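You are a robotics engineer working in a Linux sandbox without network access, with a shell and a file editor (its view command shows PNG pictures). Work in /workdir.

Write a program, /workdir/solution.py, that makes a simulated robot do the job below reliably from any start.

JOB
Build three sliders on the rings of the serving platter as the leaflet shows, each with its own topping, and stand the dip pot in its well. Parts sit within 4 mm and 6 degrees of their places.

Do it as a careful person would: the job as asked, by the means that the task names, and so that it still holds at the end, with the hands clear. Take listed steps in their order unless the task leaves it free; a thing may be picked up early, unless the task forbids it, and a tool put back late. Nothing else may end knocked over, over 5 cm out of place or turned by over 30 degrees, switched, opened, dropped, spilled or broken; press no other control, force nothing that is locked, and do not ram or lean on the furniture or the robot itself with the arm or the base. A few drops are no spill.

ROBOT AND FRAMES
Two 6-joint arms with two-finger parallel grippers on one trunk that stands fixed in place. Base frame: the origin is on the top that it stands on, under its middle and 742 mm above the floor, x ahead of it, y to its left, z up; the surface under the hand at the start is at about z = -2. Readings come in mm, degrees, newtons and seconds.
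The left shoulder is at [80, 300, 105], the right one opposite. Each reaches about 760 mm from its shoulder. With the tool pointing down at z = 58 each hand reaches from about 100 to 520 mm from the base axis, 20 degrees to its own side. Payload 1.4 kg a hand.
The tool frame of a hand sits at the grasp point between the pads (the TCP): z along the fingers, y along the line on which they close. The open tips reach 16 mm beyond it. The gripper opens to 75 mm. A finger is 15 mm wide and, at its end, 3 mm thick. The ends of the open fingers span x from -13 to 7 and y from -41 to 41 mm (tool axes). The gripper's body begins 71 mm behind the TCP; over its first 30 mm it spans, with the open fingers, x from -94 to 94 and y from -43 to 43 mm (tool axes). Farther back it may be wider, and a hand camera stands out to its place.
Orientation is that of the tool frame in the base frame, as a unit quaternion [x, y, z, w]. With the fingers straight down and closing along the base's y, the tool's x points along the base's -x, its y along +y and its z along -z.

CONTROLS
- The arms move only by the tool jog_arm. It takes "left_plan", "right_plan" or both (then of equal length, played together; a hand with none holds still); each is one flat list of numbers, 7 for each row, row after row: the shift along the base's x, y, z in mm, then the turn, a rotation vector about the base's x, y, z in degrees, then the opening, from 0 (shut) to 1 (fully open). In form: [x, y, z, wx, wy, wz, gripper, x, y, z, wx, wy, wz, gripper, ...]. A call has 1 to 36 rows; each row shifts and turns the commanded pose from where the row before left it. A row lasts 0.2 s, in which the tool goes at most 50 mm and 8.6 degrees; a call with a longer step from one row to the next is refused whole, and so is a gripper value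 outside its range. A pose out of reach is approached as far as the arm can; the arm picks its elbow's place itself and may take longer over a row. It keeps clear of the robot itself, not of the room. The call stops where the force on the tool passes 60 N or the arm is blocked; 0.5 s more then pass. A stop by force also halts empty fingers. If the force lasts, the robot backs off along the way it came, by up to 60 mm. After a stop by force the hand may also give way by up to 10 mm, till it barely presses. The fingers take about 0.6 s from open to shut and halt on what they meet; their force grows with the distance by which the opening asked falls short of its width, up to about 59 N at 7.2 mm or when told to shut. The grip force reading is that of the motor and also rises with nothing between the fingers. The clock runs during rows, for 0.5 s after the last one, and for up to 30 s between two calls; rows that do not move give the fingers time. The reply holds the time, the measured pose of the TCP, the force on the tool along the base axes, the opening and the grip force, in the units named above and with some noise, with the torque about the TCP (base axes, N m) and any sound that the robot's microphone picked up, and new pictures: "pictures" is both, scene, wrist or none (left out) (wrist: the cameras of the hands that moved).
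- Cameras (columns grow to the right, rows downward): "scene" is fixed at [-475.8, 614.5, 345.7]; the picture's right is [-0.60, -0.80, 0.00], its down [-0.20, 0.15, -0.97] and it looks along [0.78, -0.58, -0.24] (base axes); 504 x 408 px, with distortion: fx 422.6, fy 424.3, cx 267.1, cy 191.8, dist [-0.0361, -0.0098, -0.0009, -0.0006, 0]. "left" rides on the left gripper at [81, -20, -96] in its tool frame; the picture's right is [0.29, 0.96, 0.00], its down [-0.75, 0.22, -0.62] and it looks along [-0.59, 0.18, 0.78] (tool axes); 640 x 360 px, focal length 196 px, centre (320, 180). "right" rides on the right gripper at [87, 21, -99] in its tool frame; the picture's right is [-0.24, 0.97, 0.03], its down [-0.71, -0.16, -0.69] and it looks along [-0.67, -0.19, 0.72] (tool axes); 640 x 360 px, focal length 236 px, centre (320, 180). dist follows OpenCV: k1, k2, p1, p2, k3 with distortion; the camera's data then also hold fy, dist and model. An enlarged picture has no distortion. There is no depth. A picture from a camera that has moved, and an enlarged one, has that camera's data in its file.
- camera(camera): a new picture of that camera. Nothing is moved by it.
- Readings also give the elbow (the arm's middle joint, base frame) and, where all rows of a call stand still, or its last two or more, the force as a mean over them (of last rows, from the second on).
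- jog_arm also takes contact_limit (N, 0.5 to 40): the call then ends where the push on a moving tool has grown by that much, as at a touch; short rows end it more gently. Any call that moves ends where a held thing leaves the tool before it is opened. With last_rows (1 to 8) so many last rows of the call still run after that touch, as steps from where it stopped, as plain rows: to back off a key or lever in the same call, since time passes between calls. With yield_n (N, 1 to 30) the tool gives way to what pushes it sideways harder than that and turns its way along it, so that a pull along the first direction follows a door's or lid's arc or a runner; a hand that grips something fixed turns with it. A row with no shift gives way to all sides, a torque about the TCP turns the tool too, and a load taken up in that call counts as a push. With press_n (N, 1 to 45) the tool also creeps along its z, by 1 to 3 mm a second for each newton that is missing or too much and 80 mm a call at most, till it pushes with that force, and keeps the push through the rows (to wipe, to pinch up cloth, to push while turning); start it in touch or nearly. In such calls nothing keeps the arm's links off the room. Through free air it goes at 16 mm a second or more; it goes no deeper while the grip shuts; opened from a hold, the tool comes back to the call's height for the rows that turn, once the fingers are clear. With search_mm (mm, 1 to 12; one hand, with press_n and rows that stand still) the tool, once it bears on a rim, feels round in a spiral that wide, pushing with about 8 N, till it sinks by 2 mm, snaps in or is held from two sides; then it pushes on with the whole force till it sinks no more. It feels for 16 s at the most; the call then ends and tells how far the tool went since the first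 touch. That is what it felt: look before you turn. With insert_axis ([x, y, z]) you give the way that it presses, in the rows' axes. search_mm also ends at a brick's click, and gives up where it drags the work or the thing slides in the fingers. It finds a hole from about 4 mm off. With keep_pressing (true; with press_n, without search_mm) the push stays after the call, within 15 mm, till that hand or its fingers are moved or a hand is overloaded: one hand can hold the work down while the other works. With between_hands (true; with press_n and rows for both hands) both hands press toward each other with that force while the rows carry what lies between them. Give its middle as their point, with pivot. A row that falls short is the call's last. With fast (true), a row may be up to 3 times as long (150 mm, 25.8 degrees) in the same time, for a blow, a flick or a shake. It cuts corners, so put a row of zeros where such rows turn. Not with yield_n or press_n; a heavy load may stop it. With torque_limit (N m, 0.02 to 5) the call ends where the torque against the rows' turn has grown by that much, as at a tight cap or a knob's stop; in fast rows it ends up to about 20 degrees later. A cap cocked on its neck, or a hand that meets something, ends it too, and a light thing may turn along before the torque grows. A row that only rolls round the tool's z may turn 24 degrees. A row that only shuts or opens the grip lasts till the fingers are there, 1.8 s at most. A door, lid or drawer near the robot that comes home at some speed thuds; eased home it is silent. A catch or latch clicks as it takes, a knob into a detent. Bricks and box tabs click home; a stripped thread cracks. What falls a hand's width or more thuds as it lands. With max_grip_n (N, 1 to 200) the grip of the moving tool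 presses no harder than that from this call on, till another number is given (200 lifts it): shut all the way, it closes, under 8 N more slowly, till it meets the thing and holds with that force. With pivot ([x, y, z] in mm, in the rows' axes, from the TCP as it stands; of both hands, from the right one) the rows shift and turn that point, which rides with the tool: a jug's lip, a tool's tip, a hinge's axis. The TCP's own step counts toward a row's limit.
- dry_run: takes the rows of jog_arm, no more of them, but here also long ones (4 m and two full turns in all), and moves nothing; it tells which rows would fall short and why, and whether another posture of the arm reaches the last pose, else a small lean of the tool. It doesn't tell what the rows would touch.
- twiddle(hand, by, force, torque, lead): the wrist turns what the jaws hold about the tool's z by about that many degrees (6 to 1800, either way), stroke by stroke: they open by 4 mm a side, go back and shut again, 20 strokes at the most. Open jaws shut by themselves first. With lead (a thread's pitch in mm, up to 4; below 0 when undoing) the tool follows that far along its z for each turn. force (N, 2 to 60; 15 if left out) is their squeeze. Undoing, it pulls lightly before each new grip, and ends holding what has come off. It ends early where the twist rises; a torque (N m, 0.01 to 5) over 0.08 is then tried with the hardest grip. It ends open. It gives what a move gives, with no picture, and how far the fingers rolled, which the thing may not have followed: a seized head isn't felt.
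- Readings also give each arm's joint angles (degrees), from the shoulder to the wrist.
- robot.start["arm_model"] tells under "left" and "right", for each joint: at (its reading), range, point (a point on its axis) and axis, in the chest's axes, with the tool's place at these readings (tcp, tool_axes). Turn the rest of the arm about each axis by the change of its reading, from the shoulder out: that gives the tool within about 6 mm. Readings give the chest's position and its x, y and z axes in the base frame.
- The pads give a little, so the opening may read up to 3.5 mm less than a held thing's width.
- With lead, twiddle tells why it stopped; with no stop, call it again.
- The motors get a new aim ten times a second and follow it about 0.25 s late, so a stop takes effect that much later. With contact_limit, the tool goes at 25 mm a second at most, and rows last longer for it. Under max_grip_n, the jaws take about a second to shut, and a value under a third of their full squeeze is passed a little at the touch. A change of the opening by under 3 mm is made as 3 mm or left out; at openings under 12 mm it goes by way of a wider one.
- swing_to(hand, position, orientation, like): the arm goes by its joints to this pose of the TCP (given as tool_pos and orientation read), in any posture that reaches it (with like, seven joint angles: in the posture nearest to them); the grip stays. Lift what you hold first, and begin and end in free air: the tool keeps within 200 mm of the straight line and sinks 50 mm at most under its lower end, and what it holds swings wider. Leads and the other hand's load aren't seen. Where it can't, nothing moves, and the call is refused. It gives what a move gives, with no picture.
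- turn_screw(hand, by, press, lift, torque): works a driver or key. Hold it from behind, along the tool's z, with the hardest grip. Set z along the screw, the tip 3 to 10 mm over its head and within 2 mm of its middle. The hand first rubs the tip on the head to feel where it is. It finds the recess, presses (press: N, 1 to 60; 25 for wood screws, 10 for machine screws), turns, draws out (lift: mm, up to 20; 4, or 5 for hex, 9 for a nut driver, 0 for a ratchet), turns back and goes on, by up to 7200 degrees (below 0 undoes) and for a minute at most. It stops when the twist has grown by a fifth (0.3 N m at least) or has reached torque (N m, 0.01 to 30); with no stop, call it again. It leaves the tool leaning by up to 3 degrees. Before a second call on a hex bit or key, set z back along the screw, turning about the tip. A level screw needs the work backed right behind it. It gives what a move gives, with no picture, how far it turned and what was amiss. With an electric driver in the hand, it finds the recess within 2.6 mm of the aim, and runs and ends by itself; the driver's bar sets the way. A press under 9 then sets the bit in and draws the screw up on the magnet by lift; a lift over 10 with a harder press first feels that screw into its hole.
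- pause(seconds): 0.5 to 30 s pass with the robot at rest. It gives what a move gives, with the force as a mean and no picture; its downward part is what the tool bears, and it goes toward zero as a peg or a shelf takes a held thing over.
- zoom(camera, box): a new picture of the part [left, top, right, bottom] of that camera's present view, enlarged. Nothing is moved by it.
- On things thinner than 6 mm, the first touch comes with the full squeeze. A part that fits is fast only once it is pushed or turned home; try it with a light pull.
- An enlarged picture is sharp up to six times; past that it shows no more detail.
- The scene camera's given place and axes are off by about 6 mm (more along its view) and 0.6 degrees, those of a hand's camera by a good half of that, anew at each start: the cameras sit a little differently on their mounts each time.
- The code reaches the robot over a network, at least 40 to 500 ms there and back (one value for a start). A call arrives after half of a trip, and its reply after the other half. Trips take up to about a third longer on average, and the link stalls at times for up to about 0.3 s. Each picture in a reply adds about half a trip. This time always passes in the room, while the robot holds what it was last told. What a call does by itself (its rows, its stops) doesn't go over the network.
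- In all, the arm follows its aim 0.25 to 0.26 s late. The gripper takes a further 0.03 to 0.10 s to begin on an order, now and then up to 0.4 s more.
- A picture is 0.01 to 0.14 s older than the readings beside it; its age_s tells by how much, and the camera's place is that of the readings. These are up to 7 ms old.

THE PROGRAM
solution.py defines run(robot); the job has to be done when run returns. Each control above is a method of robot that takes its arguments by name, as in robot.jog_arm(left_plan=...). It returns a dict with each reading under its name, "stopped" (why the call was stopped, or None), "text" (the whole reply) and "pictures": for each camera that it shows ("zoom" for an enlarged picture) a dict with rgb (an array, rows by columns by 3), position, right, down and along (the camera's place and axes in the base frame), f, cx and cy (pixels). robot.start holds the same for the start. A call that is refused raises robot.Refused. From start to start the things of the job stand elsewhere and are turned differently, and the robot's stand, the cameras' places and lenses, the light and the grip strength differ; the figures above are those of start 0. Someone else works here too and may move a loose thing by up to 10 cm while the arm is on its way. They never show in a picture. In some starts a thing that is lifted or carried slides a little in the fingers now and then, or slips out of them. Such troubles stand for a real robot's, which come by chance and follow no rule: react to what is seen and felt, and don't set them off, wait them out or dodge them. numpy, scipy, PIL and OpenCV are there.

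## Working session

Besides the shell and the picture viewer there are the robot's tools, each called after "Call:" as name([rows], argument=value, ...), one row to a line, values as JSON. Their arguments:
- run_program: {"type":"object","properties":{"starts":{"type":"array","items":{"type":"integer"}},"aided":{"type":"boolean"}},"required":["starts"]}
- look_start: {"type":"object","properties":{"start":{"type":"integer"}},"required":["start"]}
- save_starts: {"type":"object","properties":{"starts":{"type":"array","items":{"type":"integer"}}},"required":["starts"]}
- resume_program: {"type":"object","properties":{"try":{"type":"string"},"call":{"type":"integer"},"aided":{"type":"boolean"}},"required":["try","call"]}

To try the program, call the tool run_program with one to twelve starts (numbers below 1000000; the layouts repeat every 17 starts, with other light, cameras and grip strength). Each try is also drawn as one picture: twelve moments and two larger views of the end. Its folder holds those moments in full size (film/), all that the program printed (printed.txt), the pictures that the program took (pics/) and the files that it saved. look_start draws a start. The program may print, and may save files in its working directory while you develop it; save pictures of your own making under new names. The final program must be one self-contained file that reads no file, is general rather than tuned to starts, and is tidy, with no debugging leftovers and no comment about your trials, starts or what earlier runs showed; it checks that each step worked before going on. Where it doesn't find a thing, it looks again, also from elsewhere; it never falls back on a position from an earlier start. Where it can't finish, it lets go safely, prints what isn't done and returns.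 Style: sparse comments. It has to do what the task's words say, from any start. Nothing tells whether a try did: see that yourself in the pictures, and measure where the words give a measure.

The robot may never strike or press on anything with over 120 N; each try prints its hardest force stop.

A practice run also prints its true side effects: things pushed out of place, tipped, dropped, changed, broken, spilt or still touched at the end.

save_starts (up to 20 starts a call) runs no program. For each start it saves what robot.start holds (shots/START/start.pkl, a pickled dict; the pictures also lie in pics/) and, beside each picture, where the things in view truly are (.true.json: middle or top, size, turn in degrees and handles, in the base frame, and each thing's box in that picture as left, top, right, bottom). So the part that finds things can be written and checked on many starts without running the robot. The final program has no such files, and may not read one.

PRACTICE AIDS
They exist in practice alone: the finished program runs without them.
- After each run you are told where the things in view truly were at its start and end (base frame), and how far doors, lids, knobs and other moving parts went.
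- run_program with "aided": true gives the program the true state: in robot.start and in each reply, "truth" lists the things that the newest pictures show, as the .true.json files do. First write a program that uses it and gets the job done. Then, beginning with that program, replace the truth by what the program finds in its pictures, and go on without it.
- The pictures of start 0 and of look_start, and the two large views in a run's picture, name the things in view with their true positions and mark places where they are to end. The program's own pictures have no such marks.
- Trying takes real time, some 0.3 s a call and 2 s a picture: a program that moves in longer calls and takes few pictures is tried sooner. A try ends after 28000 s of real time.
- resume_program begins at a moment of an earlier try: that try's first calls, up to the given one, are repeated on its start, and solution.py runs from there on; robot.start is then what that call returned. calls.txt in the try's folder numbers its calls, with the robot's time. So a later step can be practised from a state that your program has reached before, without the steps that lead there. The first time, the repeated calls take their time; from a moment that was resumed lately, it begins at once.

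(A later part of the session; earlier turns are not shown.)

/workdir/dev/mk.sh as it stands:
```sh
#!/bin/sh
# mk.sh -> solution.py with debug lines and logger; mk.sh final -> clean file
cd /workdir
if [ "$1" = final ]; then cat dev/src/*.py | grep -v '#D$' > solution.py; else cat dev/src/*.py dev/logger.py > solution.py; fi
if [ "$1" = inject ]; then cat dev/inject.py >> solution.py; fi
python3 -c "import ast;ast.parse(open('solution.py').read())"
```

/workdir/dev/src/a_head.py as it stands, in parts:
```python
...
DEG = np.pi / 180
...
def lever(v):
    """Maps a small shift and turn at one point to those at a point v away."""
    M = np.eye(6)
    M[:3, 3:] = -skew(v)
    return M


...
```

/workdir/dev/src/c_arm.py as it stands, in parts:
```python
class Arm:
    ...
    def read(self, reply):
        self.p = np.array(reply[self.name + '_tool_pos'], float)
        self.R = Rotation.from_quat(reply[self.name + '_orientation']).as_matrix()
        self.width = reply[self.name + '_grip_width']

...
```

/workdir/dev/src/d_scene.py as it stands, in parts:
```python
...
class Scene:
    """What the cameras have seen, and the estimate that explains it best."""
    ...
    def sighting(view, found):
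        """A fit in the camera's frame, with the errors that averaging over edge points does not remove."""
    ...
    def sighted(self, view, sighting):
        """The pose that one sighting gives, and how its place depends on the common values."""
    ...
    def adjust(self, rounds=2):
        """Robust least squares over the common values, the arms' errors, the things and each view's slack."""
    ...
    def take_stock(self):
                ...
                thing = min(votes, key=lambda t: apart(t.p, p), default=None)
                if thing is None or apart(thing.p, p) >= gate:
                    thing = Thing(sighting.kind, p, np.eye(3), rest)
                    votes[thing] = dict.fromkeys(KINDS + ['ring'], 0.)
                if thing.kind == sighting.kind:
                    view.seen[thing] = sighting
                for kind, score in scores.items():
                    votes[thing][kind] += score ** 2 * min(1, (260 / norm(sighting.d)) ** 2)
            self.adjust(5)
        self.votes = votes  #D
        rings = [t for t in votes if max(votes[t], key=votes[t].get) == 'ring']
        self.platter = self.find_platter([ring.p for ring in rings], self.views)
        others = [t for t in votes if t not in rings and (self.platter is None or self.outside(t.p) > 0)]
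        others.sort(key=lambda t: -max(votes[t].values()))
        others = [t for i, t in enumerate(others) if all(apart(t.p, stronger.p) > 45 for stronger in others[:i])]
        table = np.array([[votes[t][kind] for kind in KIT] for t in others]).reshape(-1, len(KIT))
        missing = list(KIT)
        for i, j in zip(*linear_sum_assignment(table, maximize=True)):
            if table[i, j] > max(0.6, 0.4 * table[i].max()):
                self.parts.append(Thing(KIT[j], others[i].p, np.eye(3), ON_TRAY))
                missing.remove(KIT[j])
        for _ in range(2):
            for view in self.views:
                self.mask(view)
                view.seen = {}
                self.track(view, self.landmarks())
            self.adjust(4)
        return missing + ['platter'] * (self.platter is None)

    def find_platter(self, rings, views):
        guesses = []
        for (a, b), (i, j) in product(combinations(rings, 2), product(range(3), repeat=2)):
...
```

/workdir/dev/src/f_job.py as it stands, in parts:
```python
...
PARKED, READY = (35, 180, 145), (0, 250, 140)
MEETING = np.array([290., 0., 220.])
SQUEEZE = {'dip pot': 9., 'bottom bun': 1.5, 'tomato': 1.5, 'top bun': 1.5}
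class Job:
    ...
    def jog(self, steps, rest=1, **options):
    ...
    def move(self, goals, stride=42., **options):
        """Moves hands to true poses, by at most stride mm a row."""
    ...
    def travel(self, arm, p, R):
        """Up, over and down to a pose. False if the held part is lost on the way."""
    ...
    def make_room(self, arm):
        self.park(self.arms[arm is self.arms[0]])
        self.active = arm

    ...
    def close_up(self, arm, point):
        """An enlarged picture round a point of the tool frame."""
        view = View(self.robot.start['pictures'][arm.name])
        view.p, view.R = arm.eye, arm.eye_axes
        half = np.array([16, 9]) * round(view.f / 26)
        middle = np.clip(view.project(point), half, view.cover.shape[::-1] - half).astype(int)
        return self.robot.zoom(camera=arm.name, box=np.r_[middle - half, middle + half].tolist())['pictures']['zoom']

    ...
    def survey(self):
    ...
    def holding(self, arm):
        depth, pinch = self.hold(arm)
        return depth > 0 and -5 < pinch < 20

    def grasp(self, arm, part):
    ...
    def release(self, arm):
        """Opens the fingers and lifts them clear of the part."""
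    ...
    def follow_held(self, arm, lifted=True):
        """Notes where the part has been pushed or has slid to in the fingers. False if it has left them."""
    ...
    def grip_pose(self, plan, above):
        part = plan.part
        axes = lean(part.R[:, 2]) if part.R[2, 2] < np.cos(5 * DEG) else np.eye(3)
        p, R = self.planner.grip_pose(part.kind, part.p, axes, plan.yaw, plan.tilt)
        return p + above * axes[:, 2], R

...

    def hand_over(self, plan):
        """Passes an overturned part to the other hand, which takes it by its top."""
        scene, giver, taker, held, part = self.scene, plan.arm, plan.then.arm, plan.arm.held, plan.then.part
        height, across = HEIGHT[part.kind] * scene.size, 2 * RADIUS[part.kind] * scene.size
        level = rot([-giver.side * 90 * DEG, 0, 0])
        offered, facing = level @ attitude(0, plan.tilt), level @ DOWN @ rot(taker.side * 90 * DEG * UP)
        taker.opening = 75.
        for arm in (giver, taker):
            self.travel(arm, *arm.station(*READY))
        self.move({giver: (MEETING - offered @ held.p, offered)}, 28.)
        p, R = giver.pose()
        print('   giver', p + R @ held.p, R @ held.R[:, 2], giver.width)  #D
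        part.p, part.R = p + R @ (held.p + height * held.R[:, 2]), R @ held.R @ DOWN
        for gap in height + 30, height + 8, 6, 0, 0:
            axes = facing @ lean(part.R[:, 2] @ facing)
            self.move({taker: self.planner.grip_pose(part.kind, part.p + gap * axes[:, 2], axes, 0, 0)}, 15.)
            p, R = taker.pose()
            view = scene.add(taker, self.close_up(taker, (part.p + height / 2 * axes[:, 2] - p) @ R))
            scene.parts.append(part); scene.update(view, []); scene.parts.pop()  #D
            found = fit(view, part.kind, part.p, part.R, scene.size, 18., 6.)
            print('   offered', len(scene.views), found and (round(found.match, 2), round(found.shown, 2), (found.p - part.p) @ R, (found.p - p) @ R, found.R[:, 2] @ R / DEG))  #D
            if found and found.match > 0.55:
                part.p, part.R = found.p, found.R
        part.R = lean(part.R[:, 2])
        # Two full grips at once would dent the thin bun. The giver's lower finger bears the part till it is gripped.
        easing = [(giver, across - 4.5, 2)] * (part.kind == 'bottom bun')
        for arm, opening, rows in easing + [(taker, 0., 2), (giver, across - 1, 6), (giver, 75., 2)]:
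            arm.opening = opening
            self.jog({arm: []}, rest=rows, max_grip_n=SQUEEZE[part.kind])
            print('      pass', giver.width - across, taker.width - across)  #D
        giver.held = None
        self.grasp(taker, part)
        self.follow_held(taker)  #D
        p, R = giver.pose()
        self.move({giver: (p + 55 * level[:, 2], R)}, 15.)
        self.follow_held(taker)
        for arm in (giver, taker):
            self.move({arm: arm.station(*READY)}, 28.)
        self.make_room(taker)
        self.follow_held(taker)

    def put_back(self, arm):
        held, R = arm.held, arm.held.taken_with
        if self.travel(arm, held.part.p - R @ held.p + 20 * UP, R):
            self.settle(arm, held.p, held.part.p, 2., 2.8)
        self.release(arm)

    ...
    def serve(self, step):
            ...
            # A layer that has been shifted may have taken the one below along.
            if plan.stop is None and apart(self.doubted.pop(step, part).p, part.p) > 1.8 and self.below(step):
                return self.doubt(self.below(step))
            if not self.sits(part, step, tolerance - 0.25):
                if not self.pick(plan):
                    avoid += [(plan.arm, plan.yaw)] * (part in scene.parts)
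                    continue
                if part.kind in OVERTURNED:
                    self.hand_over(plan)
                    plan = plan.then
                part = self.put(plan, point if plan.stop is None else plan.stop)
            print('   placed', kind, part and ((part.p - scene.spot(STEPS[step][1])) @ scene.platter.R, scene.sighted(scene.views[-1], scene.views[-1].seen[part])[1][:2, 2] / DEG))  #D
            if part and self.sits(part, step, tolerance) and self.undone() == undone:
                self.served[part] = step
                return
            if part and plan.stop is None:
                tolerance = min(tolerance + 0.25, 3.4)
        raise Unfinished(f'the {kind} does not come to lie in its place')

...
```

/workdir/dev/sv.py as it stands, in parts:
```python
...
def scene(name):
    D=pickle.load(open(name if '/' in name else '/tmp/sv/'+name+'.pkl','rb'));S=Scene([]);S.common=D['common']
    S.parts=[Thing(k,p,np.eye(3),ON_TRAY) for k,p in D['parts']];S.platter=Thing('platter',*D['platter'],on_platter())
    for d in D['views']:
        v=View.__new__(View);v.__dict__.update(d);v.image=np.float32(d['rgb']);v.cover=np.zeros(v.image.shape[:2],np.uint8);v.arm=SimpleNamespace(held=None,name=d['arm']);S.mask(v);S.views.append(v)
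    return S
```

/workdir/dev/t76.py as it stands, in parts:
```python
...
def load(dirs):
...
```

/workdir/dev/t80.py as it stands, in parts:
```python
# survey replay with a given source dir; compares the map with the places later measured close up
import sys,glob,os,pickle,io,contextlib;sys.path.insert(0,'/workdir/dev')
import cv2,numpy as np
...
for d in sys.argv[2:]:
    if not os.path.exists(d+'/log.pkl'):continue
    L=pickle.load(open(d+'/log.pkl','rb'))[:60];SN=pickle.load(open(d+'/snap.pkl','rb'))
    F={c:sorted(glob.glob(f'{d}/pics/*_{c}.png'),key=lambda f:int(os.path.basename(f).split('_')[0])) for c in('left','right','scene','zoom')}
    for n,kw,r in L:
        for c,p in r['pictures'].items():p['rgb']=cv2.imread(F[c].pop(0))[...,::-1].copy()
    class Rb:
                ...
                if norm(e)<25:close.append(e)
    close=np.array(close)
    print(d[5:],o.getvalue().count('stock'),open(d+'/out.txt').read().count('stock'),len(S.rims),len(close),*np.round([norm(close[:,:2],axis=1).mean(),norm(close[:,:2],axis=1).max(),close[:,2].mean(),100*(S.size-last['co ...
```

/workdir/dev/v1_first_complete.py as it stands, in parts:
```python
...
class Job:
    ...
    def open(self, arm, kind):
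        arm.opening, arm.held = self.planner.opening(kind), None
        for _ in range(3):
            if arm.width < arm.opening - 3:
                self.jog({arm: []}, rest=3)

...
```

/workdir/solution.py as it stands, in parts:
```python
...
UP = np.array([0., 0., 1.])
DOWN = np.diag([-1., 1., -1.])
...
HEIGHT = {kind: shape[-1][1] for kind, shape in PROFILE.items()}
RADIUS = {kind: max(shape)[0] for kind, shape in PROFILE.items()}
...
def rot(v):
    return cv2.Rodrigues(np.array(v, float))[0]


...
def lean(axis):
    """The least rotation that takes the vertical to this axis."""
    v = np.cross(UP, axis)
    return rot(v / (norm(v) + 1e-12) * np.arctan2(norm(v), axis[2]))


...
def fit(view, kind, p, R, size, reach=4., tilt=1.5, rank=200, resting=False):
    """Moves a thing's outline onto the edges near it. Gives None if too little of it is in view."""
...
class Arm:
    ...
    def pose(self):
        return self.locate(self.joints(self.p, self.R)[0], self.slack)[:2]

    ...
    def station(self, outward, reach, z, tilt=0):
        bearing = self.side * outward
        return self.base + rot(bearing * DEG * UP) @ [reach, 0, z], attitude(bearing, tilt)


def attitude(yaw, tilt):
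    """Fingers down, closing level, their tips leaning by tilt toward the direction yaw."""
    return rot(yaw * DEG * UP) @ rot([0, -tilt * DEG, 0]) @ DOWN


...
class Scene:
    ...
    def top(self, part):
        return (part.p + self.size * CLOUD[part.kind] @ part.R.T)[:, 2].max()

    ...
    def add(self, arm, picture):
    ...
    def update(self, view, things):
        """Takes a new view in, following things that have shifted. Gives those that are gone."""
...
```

```bash
cd /workdir; paste /tmp/sv_old.txt /tmp/sv_new.txt | cut -c1-110 | awk 'NR<=54'
```

```text
025_start0 1 1 2 12 3.06 4.74 -0.31 -1.6 1.91	025_start0 1 1 2 12 3.21 4.24 -1.1 -1.13 2.15
025_start1 1 1 2 13 2.46 3.85 1.1 -1.55 1.23	025_start1 1 1 2 13 2.23 3.52 1.5 -1.5 1.21
025_start10 1 1 2 12 1.89 4.02 0.88 -1.37 0.77	025_start10 1 1 2 12 1.74 3.01 -0.07 -1.04 1.35
025_start11 1 1 2 13 1.64 2.5 -0.16 -0.98 2.27	025_start11 1 1 2 13 2.26 4.25 0.3 -1.17 1.29
025_start12 1 1 2 14 1.67 4.93 1.16 -1.3 1.22	025_start12 1 1 2 14 1.23 5.39 1.11 -1.2 0.92
025_start13 2 2 2 13 1.56 3.26 1.65 -0.71 2.33	025_start13 2 2 2 13 1.37 2.42 2.37 -1.11 2.58
025_start14 1 4 2 13 2.54 3.97 0.53 -1.66 0.45	025_start14 1 4 2 13 1.82 3.03 0.2 -1.44 0.52
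025_start15 1 1 2 13 6.74 8.98 1.03 -1.39 5.86	025_start15 1 1 2 13 6.08 8.55 0.25 -1.09 6.31
025_start16 1 1 2 14 2.03 5.27 0.59 -1.24 1.09	025_start16 1 1 2 14 1.82 4.06 0.15 -1.05 1.44
025_start3 1 1 2 4 1.98 2.35 0.84 -0.92 1.31	025_start3 1 1 2 4 1.79 2.46 1.15 -0.97 1.84
027_start204 1 1 2 13 2.33 4.26 0.01 -0.44 1.67	027_start204 1 1 2 13 2.64 4.13 0.27 -0.3 1.42
027_start205 1 1 2 12 1.62 3.43 0.86 -0.25 1.59	027_start205 1 1 2 12 1.67 3.28 1.49 -0.32 1.9
027_start206 1 1 2 13 1.67 3.74 1.61 -0.27 1.42	027_start206 1 1 2 13 1.39 2.47 1.38 -0.3 1.54
027_start208 1 1 2 12 1.86 4.04 -0.93 -0.34 2.28	027_start208 1 1 2 12 2.08 3.58 -0.57 -0.4 2.01
027_start209 1 1 2 13 2.74 5.0 0.88 -0.55 1.81	027_start209 1 1 2 13 2.45 4.4 0.33 -0.34 1.8
027_start210 1 1 2 13 1.1 1.66 0.35 -0.23 0.76	027_start210 1 1 2 13 1.54 2.39 -0.54 0.07 1.75
027_start211 1 1 2 13 1.86 3.41 1.11 -0.47 1.68	027_start211 1 1 2 13 1.72 3.8 0.96 -0.15 1.77
027_start212 1 1 2 13 1.73 3.8 0.58 -0.62 0.98	027_start212 1 1 2 13 1.36 2.88 0.26 -0.52 0.7
028_start213 1 2 2 13 4.11 5.68 2.27 -1.45 2.84	028_start213 1 2 2 13 2.13 3.76 -0.16 -0.65 0.43
028_start214 1 1 2 11 2.27 3.31 0.03 -0.84 0.67	028_start214 1 1 2 11 1.81 2.85 -1.06 -0.42 0.94
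028_start215 1 1 2 13 1.6 4.24 0.06 -0.07 1.98	028_start215 1 1 2 13 1.97 4.97 -1.03 0.49 3.26
028_start229 1 2 2 14 9.0 13.21 -0.36 -0.33 10.58	028_start229 1 2 2 14 1.44 2.63 -0.15 -0.36 0.9
029_start210 1 1 2 10 2.0 3.41 -0.27 -0.13 1.76	029_start210 1 1 2 10 2.19 3.08 -0.55 0.14 1.96
029_start213 1 4 2 10 3.14 5.19 2.79 -1.24 2.59	029_start213 1 4 2 10 2.69 3.71 0.57 -0.46 1.32
029_start214 1 1 2 11 1.63 2.44 -0.27 -0.65 1.2	029_start214 1 1 2 11 1.77 3.15 -1.52 -0.21 1.43
029_start215 1 1 2 13 1.32 2.56 -0.23 -0.36 1.5	029_start215 1 1 2 13 1.5 2.94 -1.15 0.26 2.42
030_start207 1 1 2 13 2.95 4.24 2.62 -0.83 2.84	030_start207 1 1 2 13 2.62 4.12 3.02 -0.61 3.24
030_start216 1 1 2 12 1.59 2.56 1.14 -0.35 1.49	030_start216 1 1 2 12 1.38 2.37 1.55 -0.42 1.15
030_start217 2 2 2 14 1.69 5.46 0.53 0.37 1.67	030_start217 2 2 2 14 1.68 4.97 1.84 -0.11 1.92
030_start218 1 1 2 13 3.56 4.99 1.13 -1.04 1.84	030_start218 1 1 2 13 1.53 2.34 -0.52 -0.41 1.53
030_start219 1 1 2 12 5.99 7.15 -0.39 0.02 5.8	030_start219 1 1 2 12 1.64 2.64 -0.13 -0.3 1.06
030_start220 1 1 2 13 1.29 2.67 0.67 -0.18 0.71	030_start220 1 1 2 13 1.22 2.42 0.09 0.03 1.02
030_start230 1 1 2 13 2.54 4.28 2.96 -0.71 2.22	030_start230 1 1 2 13 1.86 2.98 1.44 -0.49 0.89
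030_start231 1 1 2 12 1.53 3.37 0.3 -0.42 1.13	030_start231 1 1 2 12 1.64 2.76 -0.81 -0.04 1.74
031_start221 1 1 2 13 2.55 4.87 -0.21 -0.37 2.08	031_start221 1 1 2 13 3.05 5.01 -0.33 -0.29 2.08
031_start222 1 1 2 12 1.82 2.93 0.26 -0.05 1.26	031_start222 1 1 2 12 1.85 3.87 0.31 -0.34 1.48
031_start223 1 1 2 13 2.15 2.96 2.74 -0.65 3.41	031_start223 1 1 2 13 1.31 1.86 1.57 -0.48 2.54
031_start224 1 1 2 13 2.39 5.62 0.7 -0.56 2.15	031_start224 1 1 2 13 1.23 2.27 1.2 -0.56 1.17
031_start225 1 1 2 12 2.02 3.56 0.45 -0.66 1.58	031_start225 1 1 2 12 1.64 3.5 -0.02 -0.49 2.03
031_start226 1 1 2 12 2.31 3.31 0.28 -0.44 1.73	031_start226 1 1 2 12 1.68 2.74 0.22 -0.09 1.83
031_start247 1 1 2 13 2.99 4.51 3.38 -0.97 2.36	031_start247 1 1 2 13 1.54 2.47 0.71 -0.26 0.9
034_start314 1 1 2 13 7.26 10.34 1.56 -0.52 9.89	034_start314 1 1 2 14 8.35 21.02 1.02 -0.55 9.94
034_start320 1 1 2 13 2.93 3.6 0.71 -0.95 0.66	034_start320 1 1 2 13 1.64 2.55 0.21 -0.56 0.95
034_start321 1 1 2 13 5.77 6.89 0.92 0.17 5.6	034_start321 1 1 2 13 5.44 6.72 -0.03 0.41 6.29
035_start310 1 1 2 12 1.75 3.86 -1.16 -0.17 3.01	035_start310 1 1 2 12 1.9 3.63 -0.82 -0.24 2.76
035_start312 1 1 2 14 3.62 17.87 1.49 -0.79 1.39	035_start312 1 1 2 14 2.93 15.66 -0.26 -0.4 1.49
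035_start315 1 1 2 13 3.2 4.95 2.21 -1.1 1.78	035_start315 1 1 2 13 2.41 4.46 0.61 -0.6 0.76
035_start320 1 1 2 13 2.74 3.96 0.17 -0.74 0.85	035_start320 1 1 2 13 1.89 2.64 0.05 -0.55 1.16
035_start321 1 1 2 12 2.6 3.81 1.68 -0.08 1.66	035_start321 1 1 2 12 1.16 2.01 0.69 0.14 1.32
036_start357 1 1 2 13 2.82 4.08 -0.03 -0.74 2.28	036_start357 1 1 2 13 2.81 3.87 -1.36 -0.23 3.11
036_start359 1 1 2 13 2.01 3.12 1.23 -0.19 1.85	036_start359 1 1 2 13 1.29 2.18 0.68 -0.21 1.34
036_start361 1 1 2 12 1.89 3.28 -1.24 -0.39 3.16	
036_start363 1 1 2 13 3.01 4.33 1.95 -0.66 2.07	
036_start365 1 1 2 12 9.21 14.15 0.16 -0.18 7.58	
```

```bash
cd /workdir; export OMP_NUM_THREADS=1 OPENBLAS_NUM_THREADS=1
python3 - <<'EOF'
s=open('dev/t80.py').read()
s=s.replace("    close=np.array(close)\n","""    close=np.array(close)
    if len(close)<4 or os.environ.get('V'):
        print(d,o.getvalue(),S.common,*[a.errors*np.r_[[1/DEG]*14,1,1,1,[1/DEG]*3,1,1,1,[1/DEG]*3] for a in S.arms],S.platter.p,last['platter'][0],last['common'],sep='\\n')
        for p in S.parts:print(p.kind,p.p,min([t[1] for t in SN[0]['parts'] if t[0]==p.kind],key=lambda q:norm(q-p.p)))
        for v in S.views:print(v.arm.name,v.slack,[t.kind[:3] for t in v.seen])
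        continue
""")
open('dev/t80.py','w').write(s)
EOF
python3 dev/t80.py dev/src runs/036_start361 | cut -c1-220; V=1 python3 dev/t80.py dev/src_bak11 runs/036_start361 | cut -c1-220 | head -16
```

```text
runs/036_start361
      tip residual [-0.   0.3  0.  -0.3] [0.86, 0.89]
   tips left [ 8.2  2.  -2.6] 0.86
      tip residual [ 0.5  1.8 -0.5 -1.7] [0.93, 0.81]
   tips right [ 3.1  2.5 -4. ] 0.81
platter evidence [389. 480. 550. 645.]
stock [] [6.3 3.8 1. ] 0.958627577680141
tray 3.5 [ 372.  -290.7   17.3] [308.8 251.8   0. ] 178.00000000000006
tray 3.5 [384.8 435.5  17.3] [308.8 251.8   0. ] 0.0

[ 6.3  3.8  1.  -0.  -0.   0.  -0.1 -0.  -0.2 -0.  -0.1 -0.  -0.1  0.   0.2 -0.  -0.1]
[ 0.1 -0.2 -0.  -2.1  0.4  2.  -0.  -0.1 -0.3 -0.  -0.  -0.   0.3  0.4 -1.4 41.3 -0.8  0.  -0.4 -0.   0.1  0.5  0.   0.2 -0.1 -0.1]
[  0.    0.1   0.2  -0.5  -0.8   0.5   0.    0.1  -0.3  -0.   -0.   -0.    0.3   0.2   1.4 -41.3  -1.8  -0.1  -0.7   0.    0.5  -0.4   0.1  -0.2  -0.3   0.1]
[309.6  98.2  23.6]
[310.7  53.6  19.2]
[ 1.5  4.   1.  -0.   0.1  0.  -0.2  0.  -0.4 -0.  -0.3 -0.  -0.2  0.  -0.2 -0.  -0.3]
top bun [ 362.3 -369.9   10.1] [ 371.6 -332.2    3.1]
top bun [ 375.4 -292.2   10.1] [ 371.6 -332.2    3.1]
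patty [401.4 358.4  10.1] [407.6 397.5   3.1]
top bun [ 383.6 -220.    10.1] [ 385.3 -253.1    3.1]
bottom bun [ 284.9 -292.6   10.1] [ 292.9 -253.     3.1]
onion [ 289.8 -365.    10.1] [ 297.7 -327.4    3.1]
patty [401.  436.5  10.1] [407.6 397.5   3.1]
dip pot [481.  361.2  10.1] [490.3 319.7   3.1]
pineapple [ 295.6 -208.4   10.1] [ 303.8 -167.3    3.1]
bottom bun [301.4 423.2  10.1] [305.2 384.9   3.1]
bottom bun [320.6 503.7  10.1] [325.  466.3   3.1]
patty [400.5 514.6  10.1] [407.8 477.5   3.1]
tomato [289.4 352.9  10.1] [293.2 312.7   3.1]
left [-0.3 -0.   0.1  0.   0.  -0. ] ['pat', 'pat', 'dip', 'bot', 'pat', 'pla']
right [-0.1 -0.1 -0.1 -0.   0.   0. ] ['top', 'top', 'top']
left [ 0.1 -0.  -0.1  0.  -0.  -0. ] ['pat', 'pat', 'dip', 'bot', 'bot', 'pat']
right [ 0.   0.1  0.   0.  -0.   0. ] ['top']
left [ 0.3  0.2  0.1  0.  -0.   0. ] ['pat', 'bot', 'bot', 'tom', 'pla']
right [ 0.2 -0.1  0.2  0.  -0.  -0. ] ['top', 'top', 'top', 'bot', 'oni', 'pin']
left [ 0.2  0.  -0.1  0.   0.   0. ] ['pat', 'bot', 'tom', 'pla']
right [ 0.1 -0.1 -0.1 -0.   0.  -0. ] ['top', 'top', 'top', 'bot', 'oni', 'pin']
left [-0.3  0.   0.  -0.   0.  -0. ] ['pat', 'pat', 'dip', 'pat', 'tom', 'pla']
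right [-0.3  0.  -0.2  0.  -0.   0. ] ['top', 'top', 'top', 'bot', 'oni', 'pin', 'pla']
runs/036_start361
      tip residual [-0.   0.3  0.  -0.3] [0.86, 0.89]
   tips left [ 8.2  2.  -2.6] 0.86
      tip residual [ 0.5  1.8 -0.5 -1.7] [0.93, 0.81]
   tips right [ 3.1  2.5 -4. ] 0.81
platter evidence [548. 810.]
stock [] [-0.8  3.8  1. ] 0.9831788838144776
tray 3.51 [ 383.5 -251.2   10.2] [315.2 257.1   0. ] 178.00000000000006
tray 3.54 [390.2 397.2  10.2] [315.2 257.1   0. ] 0.0

[-0.8  3.8  1.   0.   0.1  0.  -0.4 -0.  -0.2 -0.   0.1 -0.  -0.1  0.   0.2 -0.  -0.2]
[ 0.3  0.4 -0.2 -3.   0.2  2.1  0.  -0.1 -0.  -0.  -0.  -0.   0.   0.  -4.9  2.9  0.4 -0.  -0.4 -0.1 -0.2  0.  -0.  -0.   0.1 -0.1]
[ 0.1  0.3  0.  -1.2 -0.9  0.5 -0.   0.1 -0.1 -0.  -0.  -0.   0.1 -0.1  4.9 -2.9 -1.2 -0.2 -0.4  0.   0.3 -0.2  0.  -0.1 -0.3  0. ]
[311.3  51.6  16.9]
[310.7  53.6  19.2]
[ 1.5  4.   1.  -0.   0.1  0.  -0.2  0.  -0.4 -0.  -0.3 -0.  -0.2  0.  -0.2 -0.  -0.3]
```

```bash
cd /workdir; export OMP_NUM_THREADS=1 OPENBLAS_NUM_THREADS=1
rm -rf /tmp/srcx; cp -r dev/src /tmp/srcx; python3 - <<'EOF'
s=open('/tmp/srcx/d_scene.py').read()
s=s.replace("""            self.adjust(5)
""","""            self.adjust(5)
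            print('GATE',gate,self.common[0],self.size,*[(a.errors[:6]/DEG,a.errors[14:17]) for a in self.arms])
            for t in votes:
                w=[v.arm.name[0]+str(i)+':%.0f'%norm(self.sighted(v,v.seen[t])[0]-t.p) for i,v in enumerate(self.views) if t in v.seen]
                if gate and (t.kind=='ring' or len({x[0] for x in w})>1):print('   ',t.kind,t.p,*w)
""").replace("""            self.adjust(4)
""","""            self.adjust(4)
            print('TRACK',self.common[0],self.size,*[(a.errors[:6]/DEG,a.errors[14:17]) for a in self.arms],self.platter.p)
            for v in self.views:
                if self.platter in v.seen:print('   ',v.arm.name,self.sighted(v,v.seen[self.platter])[0],v.seen[self.platter].trust,v.seen[self.platter].shown)
""")
open('/tmp/srcx/d_scene.py','w').write(s)
EOF
python3 dev/t80.py /tmp/srcx runs/036_start361 | cut -c1-250 | sed -n 6,56p | sed 's/array//g'
```

```text
GATE 0 32.27049947593996 0.8042371579549873 (([-0. ,  0.7,  0.4, -3.1,  0.3, -0.1]), ([ 0.2,  0.1, -4.7])) (([ 0. ,  0.5,  0.5, -1.9, -1.1,  0.1]), ([ 0.1,  0. , -4.5]))
GATE 18 24.735042753391355 0.8601895199833103 (([-0.6,  0.3,  0.2, -1.8,  0.1,  1.1]), ([-2.3, 10.6, -3.1])) (([-0.7,  0. ,  0.4,  0.1, -1.1, -0.5]), ([  2.3, -10.7,  -4.1]))
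    ring [333.5 168.8  40.2] l8:0
    ring [313.8 -80.9  40.2] r9:1
    ring [326.8  84.9  40.2] l8:0 r9:2
    ring [320.1   1.6  40.2] l8:1 r9:1
    ring [318.9 172.   40.2] l4:2 l6:1
    ring [305.8   1.5  40.2] l6:16 r7:6
    ring [310.9  82.8  40.2] r7:2
GATE 25 7.575311592904316 0.9466905934089896 (([-0.7,  0.3,  0.1, -1.9,  0.4,  2. ]), ([-0.9, 32.2, -1.6])) (([-0.6,  0.3,  0.2, -0.3, -0.8,  0.4]), ([  0.9, -32.2,  -1.3]))
    ring [346.5 186.5  24.6] l4:0 l6:1 l8:1
    ring [325.5 -88.5  24.6] r9:0
    ring [341.5  94.4  24.6] r7:3 l8:1 r9:3
    ring [334.2   3.1  24.6] l6:12 r7:5 l8:3 r9:1
GATE 30 7.427809741447836 0.947505576793541 (([-0.7,  0.2,  0.1, -1.8,  0.4,  2. ]), ([-0.8, 32.6, -1.7])) (([-0.6,  0.3,  0.2, -0.4, -0.8,  0.5]), ([  0.8, -32.6,  -1.2]))
    ring [346.4 186.9  24.5] l4:1 l6:1 l8:1
    ring [325.7 -88.3  24.5] r9:0
    ring [341.6  94.8  24.5] r7:2 l8:1 r9:3
    ring [334.3   3.3  24.5] l6:12 r7:6 l8:3 r9:1
GATE 30 7.4281845409410225 0.9475081335766778 (([-0.7,  0.2,  0.1, -1.8,  0.4,  2. ]), ([-0.8, 32.6, -1.7])) (([-0.6,  0.3,  0.2, -0.4, -0.8,  0.5]), ([  0.8, -32.6,  -1.2]))
    ring [346.4 186.9  24.5] l4:1 l6:1 l8:1
    ring [325.7 -88.3  24.5] r9:0
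    ring [341.6  94.8  24.5] r7:2 l8:1 r9:3
    ring [334.3   3.3  24.5] l6:12 r7:6 l8:3 r9:1
platter evidence [389. 480. 550. 645.]
TRACK 6.265828100506391 0.9580868304741901 (([ 0.1, -0.1,  0. , -2.1,  0.4,  2. ]), ([-1.4, 41.1, -0.9])) (([ 0. ,  0.2,  0.2, -0.5, -0.8,  0.5]), ([  1.4, -41.1,  -1.7])) [309.6  98.1  23.5]
    left [309.8  98.   22.8] 200 0.11567164179104478
    left [309.7  98.   23.4] 200 0.29850746268656714
    left [309.3  98.2  23.7] 200 0.5298507462686567
    left [309.6  98.1  23.6] 200 0.9253731343283582
    right [309.7  98.5  23.5] 20 0.8134328358208955
TRACK 6.349252169395299 0.958627577680141 (([ 0.1, -0.2, -0. , -2.1,  0.4,  2. ]), ([-1.4, 41.3, -0.8])) (([ 0. ,  0.1,  0.2, -0.5, -0.8,  0.5]), ([  1.4, -41.3,  -1.8])) [309.6  98.2  23.6]
    left [309.6  98.   23.3] 200 0.11567164179104478
    left [309.7  98.2  23.5] 200 0.29850746268656714
    left [309.4  98.3  23.8] 200 0.5298507462686567
    left [309.6  98.1  23.6] 200 0.9253731343283582
    right [309.7  98.5  23.6] 20 0.8134328358208955
stock [] [6.3 3.8 1. ] 0.958627577680141
tray 3.5 [ 372.  -290.7   17.3] [308.8 251.8   0. ] 178.00000000000006
tray 3.5 [384.8 435.5  17.3] [308.8 251.8   0. ] 0.0

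[ 6.3  3.8  1.  -0.  -0.   0.  -0.1 -0.  -0.2 -0.  -0.1 -0.  -0.1  0.   0.2 -0.  -0.1]
[ 0.1 -0.2 -0.  -2.1  0.4  2.  -0.  -0.1 -0.3 -0.  -0.  -0.   0.3  0.4 -1.4 41.3 -0.8  0.  -0.4 -0.   0.1  0.5  0.   0.2 -0.1 -0.1]
[  0.    0.1   0.2  -0.5  -0.8   0.5   0.    0.1  -0.3  -0.   -0.   -0.    0.3   0.2   1.4 -41.3  -1.8  -0.1  -0.7   0.    0.5  -0.4   0.1  -0.2  -0.3   0.1]
[309.6  98.2  23.6]
[310.7  53.6  19.2]
[ 1.5  4.   1.  -0.   0.1  0.  -0.2  0.  -0.4 -0.  -0.3 -0.  -0.2  0.  -0.2 -0.  -0.3]
top bun [ 362.3 -369.9   10.1] [ 371.6 -332.2    3.1]
top bun [ 375.4 -292.2   10.1] [ 371.6 -332.2    3.1]
patty [401.4 358.4  10.1] [407.6 397.5   3.1]
top bun [ 383.6 -220.    10.1] [ 385.3 -253.1    3.1]
```

```bash
cd /workdir; export OMP_NUM_THREADS=1 OPENBLAS_NUM_THREADS=1
grep -n "sighted(" dev/src/*.py | cut -c1-170
python3 - <<'EOF'
import sys;sys.path.insert(0,'/workdir/dev'); from ed import sub
sub('d','''        """The pose that one sighting gives, and how its place depends on the common values."""''','''        """The pose that one sighting gives, and how the common values scale its distance."""''')
sub('d','''        ray = view.R @ sighting.d
        return view.p + ray * (factor @ self.common), view.R @ sighting.R, np.outer(ray, factor)
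''','''        scale = factor @ self.common
        return view.p + scale * view.R @ sighting.d, view.R @ sighting.R, factor / scale
''')
sub('d','''                    p, R, by_common = self.sighted(view, sighting)
''','''                    p, R, scaling = self.sighted(view, sighting)
''')
sub('d','''                    miss, by_hand = np.concatenate([p - thing.p, turn]), lever(p - view.hand_p)
                    rows.append(np.hstack([np.vstack([by_common, 0 * by_common]), by_hand @ by_errors,
''','''                    miss, by_hand = np.concatenate([p - thing.p, turn]), lever(thing.p - view.hand_p)
                    rows.append(np.hstack([np.outer([*thing.p - view.p, 0, 0, 0], scaling), by_hand @ by_errors,
''')
EOF
cat > dev/t81.py <<'EOF'
# cached survey replay; prints how the estimate develops over the stages of take_stock
import sys,glob,os,pickle,io,contextlib;sys.path.insert(0,'/workdir/dev')
import cv2,numpy as np
for f in sorted(glob.glob(sys.argv[1]+'/*.py')):exec(compile(open(f).read(),f,'exec'))
np.set_printoptions(precision=1,suppress=True,linewidth=200);os.makedirs('/tmp/sc',exist_ok=True)
_det,_tips,_adj=Scene.detect,fingertips,Scene.adjust
def cached(f):
    def g(*a,**k):
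        C['i']+=1;key=f.__name__,C['i']
        if key not in C:C[key]=f(*a,**k)
        return C[key]
    return g
Scene.detect,fingertips=cached(_det),cached(_tips);Scene.find_trays=lambda s:None
def adj(s,*a):_adj(s,*a);TR.append((s.size,s.common[0],s.arms[0].errors[15]))
Scene.adjust=adj
for d in sys.argv[2:]:
    if not os.path.exists(d+'/snap.pkl'):continue
    L=pickle.load(open(d+'/log.pkl','rb'))[:50];SN=pickle.load(open(d+'/snap.pkl','rb'));cf='/tmp/sc/'+d[5:];C=pickle.load(open(cf,'rb')) if os.path.exists(cf) else {};C['i']=0;TR=[]
    if not SN:continue
    F={c:sorted(glob.glob(f'{d}/pics/*_{c}.png'),key=lambda f:int(os.path.basename(f).split('_')[0])) for c in('left','right','scene','zoom')}
    for n,kw,r in L:
        for c,p in r['pictures'].items():p['rgb']=cv2.imread(F[c].pop(0))[...,::-1].copy()
    class Rb:
        class Refused(Exception):pass
        start=L[0][2];i=0
        def __getattr__(s,n):
            def f(**kw):
                s.i+=1;assert L[s.i][0]==n and L[s.i][1].get('pictures')==kw.get('pictures'),(s.i,n,L[s.i][0]);return L[s.i][2]
            return f
    job=Job(Rb());o=io.StringIO()
    try:
        with contextlib.redirect_stdout(o):job.survey()
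    except Exception as e:print(d[5:],'FAIL',repr(e),[l for l in o.getvalue().split('\n') if 'stock' in l],flush=True);continue
    finally:pickle.dump(C,open(cf,'wb'))
    S=job.scene;last=SN[-1];sz=last['common'][2]
    print(d[5:],o.getvalue().count('stock'),*np.round([100*(t[0]-sz) for t in TR[:7]]+[TR[0][1]-last['common'][0],TR[6][1]-last['common'][0],TR[6][2],norm(S.platter.p-last['platter'][0])],2),flush=True)
EOF
time python3 dev/t81.py dev/src runs/036_start361; time python3 dev/t81.py /tmp/srcx runs/036_start361; python3 dev/t81.py dev/src_bak11 runs/036_start361
```

```text
dev/src/d_scene.py:94:    def sighted(self, view, sighting):
dev/src/d_scene.py:130:                    p, R, by_common = self.sighted(view, sighting)
dev/src/d_scene.py:320:            p = self.sighted(view, view.seen[thing])[0]
dev/src/f_job.py:131:        elif part.kind == 'dip pot' and scene.sighted(view, view.seen[part])[1][2, 2] < np.cos(4.5 * DEG):
dev/src/f_job.py:491:            print('   placed', kind, part and ((part.p - scene.spot(STEPS[step][1])) @ scene.platter.R, scene.sighted(scene.views[-1], scene.views[-1
036_start361 1 -3.18 -0.53 -0.67 -0.67 -0.67 -0.46 -0.39 0.54 -2.47 2.88 3.05
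036_start361 1 -18.28 -12.68 -4.03 -3.95 -3.95 -2.89 -2.84 30.75 4.83 41.31 44.8
036_start361 1 -14.23 -1.04 -1.01 -0.89 -0.89 -0.48 -0.39 19.28 -2.34 2.87 3.16
real	0m15.599s
user	0m15.057s
sys	0m0.141s

real	0m2.903s
user	0m2.709s
sys	0m0.153s
```

```bash
cd /workdir; export OMP_NUM_THREADS=1 OPENBLAS_NUM_THREADS=1
cat > dev/sv2.sh <<'EOF'
#!/bin/sh
cd /workdir; export OMP_NUM_THREADS=1 OPENBLAS_NUM_THREADS=1
ls -d runs/02[4-9]_* runs/03[0-6]_* runs/04[24]_* | xargs -P2 -n6 python3 dev/t81.py $1 | sort > $2
python3 - $2 <<'PY'
import numpy as np,sys
np.set_printoptions(precision=2,suppress=True,linewidth=200)
L=open(sys.argv[1]).read().strip().split('\n');print([l for l in L if 'FAIL' in l]);L=[l for l in L if 'FAIL' not in l]
x=np.array([[float(v) for v in l.split()[1:]] for l in L]);print(len(x),x.mean(0),x.std(0),abs(x).max(0),sep='\n')
for i in sorted(set(abs(x).argmax(0))):print(L[i])
PY
EOF
sh dev/sv2.sh dev/src /tmp/sv_new.txt
```

```text
[]
74
[ 1.04 -1.61 -0.61 -0.63 -0.63 -0.63 -0.41 -0.4  -0.26 -0.43  1.14  2.28]
[0.2  1.92 0.59 0.59 0.59 0.59 0.48 0.46 3.53 1.28 1.55 1.84]
[ 2.    5.92  2.74  2.78  2.79  2.79  1.55  1.61  7.99  4.12  5.1  10.3 ]
024_start4 1 -0.84 -2.74 -2.78 -2.79 -2.79 -1.06 -0.99 -3.38 -2.61 2.33 3.59
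024_start8 1 -2.46 -1.34 -1.46 -1.46 -1.46 -1.55 -1.61 -0.26 1.63 1.3 1.91
025_start13 2 -4.2 -1.65 -1.76 -1.76 -1.76 -1.12 -1.04 6.47 1.48 -0.0 2.49
028_start229 1 -0.53 -0.23 -0.29 -0.37 -0.37 -0.28 -0.29 -3.26 -0.75 -0.0 10.3
029_start214 1 -5.92 -0.78 -0.78 -0.58 -0.58 -0.16 -0.14 4.07 -1.35 -1.21 1.68
035_start321 1 -5.0 -0.28 -0.03 -0.03 -0.03 0.45 0.23 3.7 -0.49 5.1 1.62
044_start362 1 1.92 0.29 0.29 0.29 0.29 -0.13 -0.15 -7.99 -2.34 -0.0 2.3
044_start373 1 0.85 0.47 0.37 0.37 0.37 0.41 0.4 -5.37 -4.12 1.48 4.59
```

```bash
cd /workdir; export OMP_NUM_THREADS=1 OPENBLAS_NUM_THREADS=1; python3 dev/t79.py | tail -13; grep -n "PLAN\|giver\|!!\|found\|Stopped" runs/044_start370/out.txt | cut -c1-200 | head -20; tail -25 runs/044_start370/printed.txt | cut -c1-300
```

```text
new 221
 true-est  [-0.13  0.07] [0.68 0.54] [0.75 1.08 1.35 1.52 1.93]
 true-pred [-0.01  0.06] [1.   0.94] [1.07 1.63 2.12 2.52 3.34]
 est-pred  [ 0.11 -0.01] [0.81 0.73] [0.83 1.37 1.64 1.96 2.95]
 size 0.07222147148511286 0.17479145556366438
    dip po [ 0.15 -0.14 -0.25 -0.13] [0.57 0.49 0.98 1.05]
    bottom [0.07 0.13 0.15 0.3 ] [0.6  0.48 1.24 1.04]
    patty [-0.3   0.11 -0.05  0.22] [0.62 0.54 0.94 0.88]
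    tomato [ 0.28 -0.11  0.01 -0.02] [0.52 0.58 0.74 0.86]
    onion [ 0.01  0.01  0.44 -0.24] [0.58 0.57 0.63 0.86]
    pineap [-0.1   0.14  0.01 -0.11] [0.7  0.62 0.75 0.63]
    top bu [-0.44  0.11 -0.24 -0.1 ] [0.73 0.54 0.95 0.9 ]
pred z change -0.04622734727494541 0.41450366855032406 foot change [ 0.23  0.01 -0.01] [0.39 0.1  0.43]
11:PLAN INJECT flip dip pot 0 [267.2 194.9  12.8] [24.9 -6.8  0. ]
26:   giver [287.1  -0.3 220.5] [-0. -1.  0.] 50.0
32:   !! stopped in row 1 (right hand): the held thing left the tool; the commanded pose is now the measured one []
38:   !! None [('left hand out of reach, approached as far as the arm can', 'row 10 (row 10: joint 4 at its end (1 is at the shoulder); short by 3.0 mm and 3.0 degrees)')]
40:   !! lift first 34.5002689101468 51.37157377052924
41:PLAN INJECT done
71:   found overturned dip pot [252.7  -6.   -0. ] [0.  0.5 0.9]
72:PLAN dip pot [49. 45. -6.] left [252.7  -6.   -0. ] tilt 0 turn 0 cost -3.4 [-134.6  466.2  -14.2]
80:   found overturned dip pot [550.3 -20.5   8.5] [ 0.4 -0.   0.9]
81:Stopped: there is no way to carry the dip pot to its place. Not in place: dip pot, bottom bun, bottom bun, bottom bun, patty, patty, patty, tomato, onion, pineapple, top bun, top bun, top bun
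Stopped: there is no way to carry the dip pot to its place. Not in place: dip pot, bottom bun, bottom bun, bottom bun, p
```

```bash
cd /workdir; python3 - <<'EOF'
import sys;sys.path.insert(0,'/workdir/dev'); from ed import sub
s=open('dev/src/f_job.py').read()
a=s.index("    def hand_over(self, plan):");b=s.index("    def put_back(self, arm):")
s=s[:a]+'''    def hand_over(self, plan):
        """Passes an overturned part to the other hand, which takes it by its top. False if it is lost."""
        giver, taker = plan.arm, plan.then.arm
        level = rot([-giver.side * 90 * DEG, 0, 0])
        offered, taker.opening = level @ attitude(0, plan.tilt), 75.
        if all(self.travel(arm, *arm.station(*READY)) for arm in (giver, taker)):
            self.move({giver: (MEETING - offered @ giver.held.p, offered)}, 28.)
            if self.holding(giver):
                self.take_over(giver, taker, plan.then.part, level @ DOWN @ rot(taker.side * 90 * DEG * UP))
            for arm in (giver, taker):
                self.move({arm: arm.station(*READY)}, 28.)
        if giver.held:
            self.release(giver)
            return False
        self.make_room(taker)
        if not self.follow_held(taker):
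            self.release(taker)
        return taker.held is not None

    def take_over(self, giver, taker, part, facing):
        scene, held, (p, R) = self.scene, giver.held, giver.pose()
        height, across = HEIGHT[part.kind] * scene.size, 2 * RADIUS[part.kind] * scene.size
        print('   giver', p + R @ held.p, R @ held.R[:, 2], giver.width)  #D
        part.p, part.R = p + R @ (held.p + height * held.R[:, 2]), R @ held.R @ DOWN
        for gap in height + 30, height + 8, 6, 0, 0:
            axes = facing @ lean(part.R[:, 2] @ facing)
            self.move({taker: self.planner.grip_pose(part.kind, part.p + gap * axes[:, 2], axes, 0, 0)}, 15.)
            p, R = taker.pose()
            view = scene.add(taker, self.close_up(taker, (part.p + height / 2 * axes[:, 2] - p) @ R))
            scene.parts.append(part); scene.update(view, []); scene.parts.pop()  #D
            found = fit(view, part.kind, part.p, part.R, scene.size, 18., 6.)
            print('   offered', len(scene.views), found and (round(found.match, 2), round(found.shown, 2), (found.p - part.p) @ R, (found.p - p) @ R, found.R[:, 2] @ R / DEG))  #D
            if found and found.match > 0.55:
                part.p, part.R = found.p, found.R
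        part.R = lean(part.R[:, 2])
        # Two full grips at once would dent the thin bun. The giver's lower finger bears the part till it is gripped.
        easing = [(giver, across - 4.5, 2)] * (part.kind == 'bottom bun')
        for arm, opening, rows in easing + [(taker, 0., 2), (giver, across - 1, 6), (giver, 75., 2)]:
            arm.opening = opening
            self.jog({arm: []}, rest=rows, max_grip_n=SQUEEZE[part.kind])
            print('      pass', giver.width - across, taker.width - across)  #D
        giver.held = None
        self.grasp(taker, part)
        p, R = giver.pose()
        self.move({giver: (p - 55 * facing[:, 2], R)}, 15.)
        self.follow_held(taker)

'''+s[b:]
open('dev/src/f_job.py','w').write(s)
sub('f',"""                    self.hand_over(plan)
                    plan = plan.then
""","""                    if not self.hand_over(plan):
                        continue
                    plan = plan.then
""")
t=open('dev/inject.py').read().replace("    self.hand_over(plan)\n","    if not self.hand_over(plan): return\n");open('dev/inject.py','w').write(t)
EOF
sh dev/mk.sh; wc -l solution.py
```

```text
1622 solution.py
```

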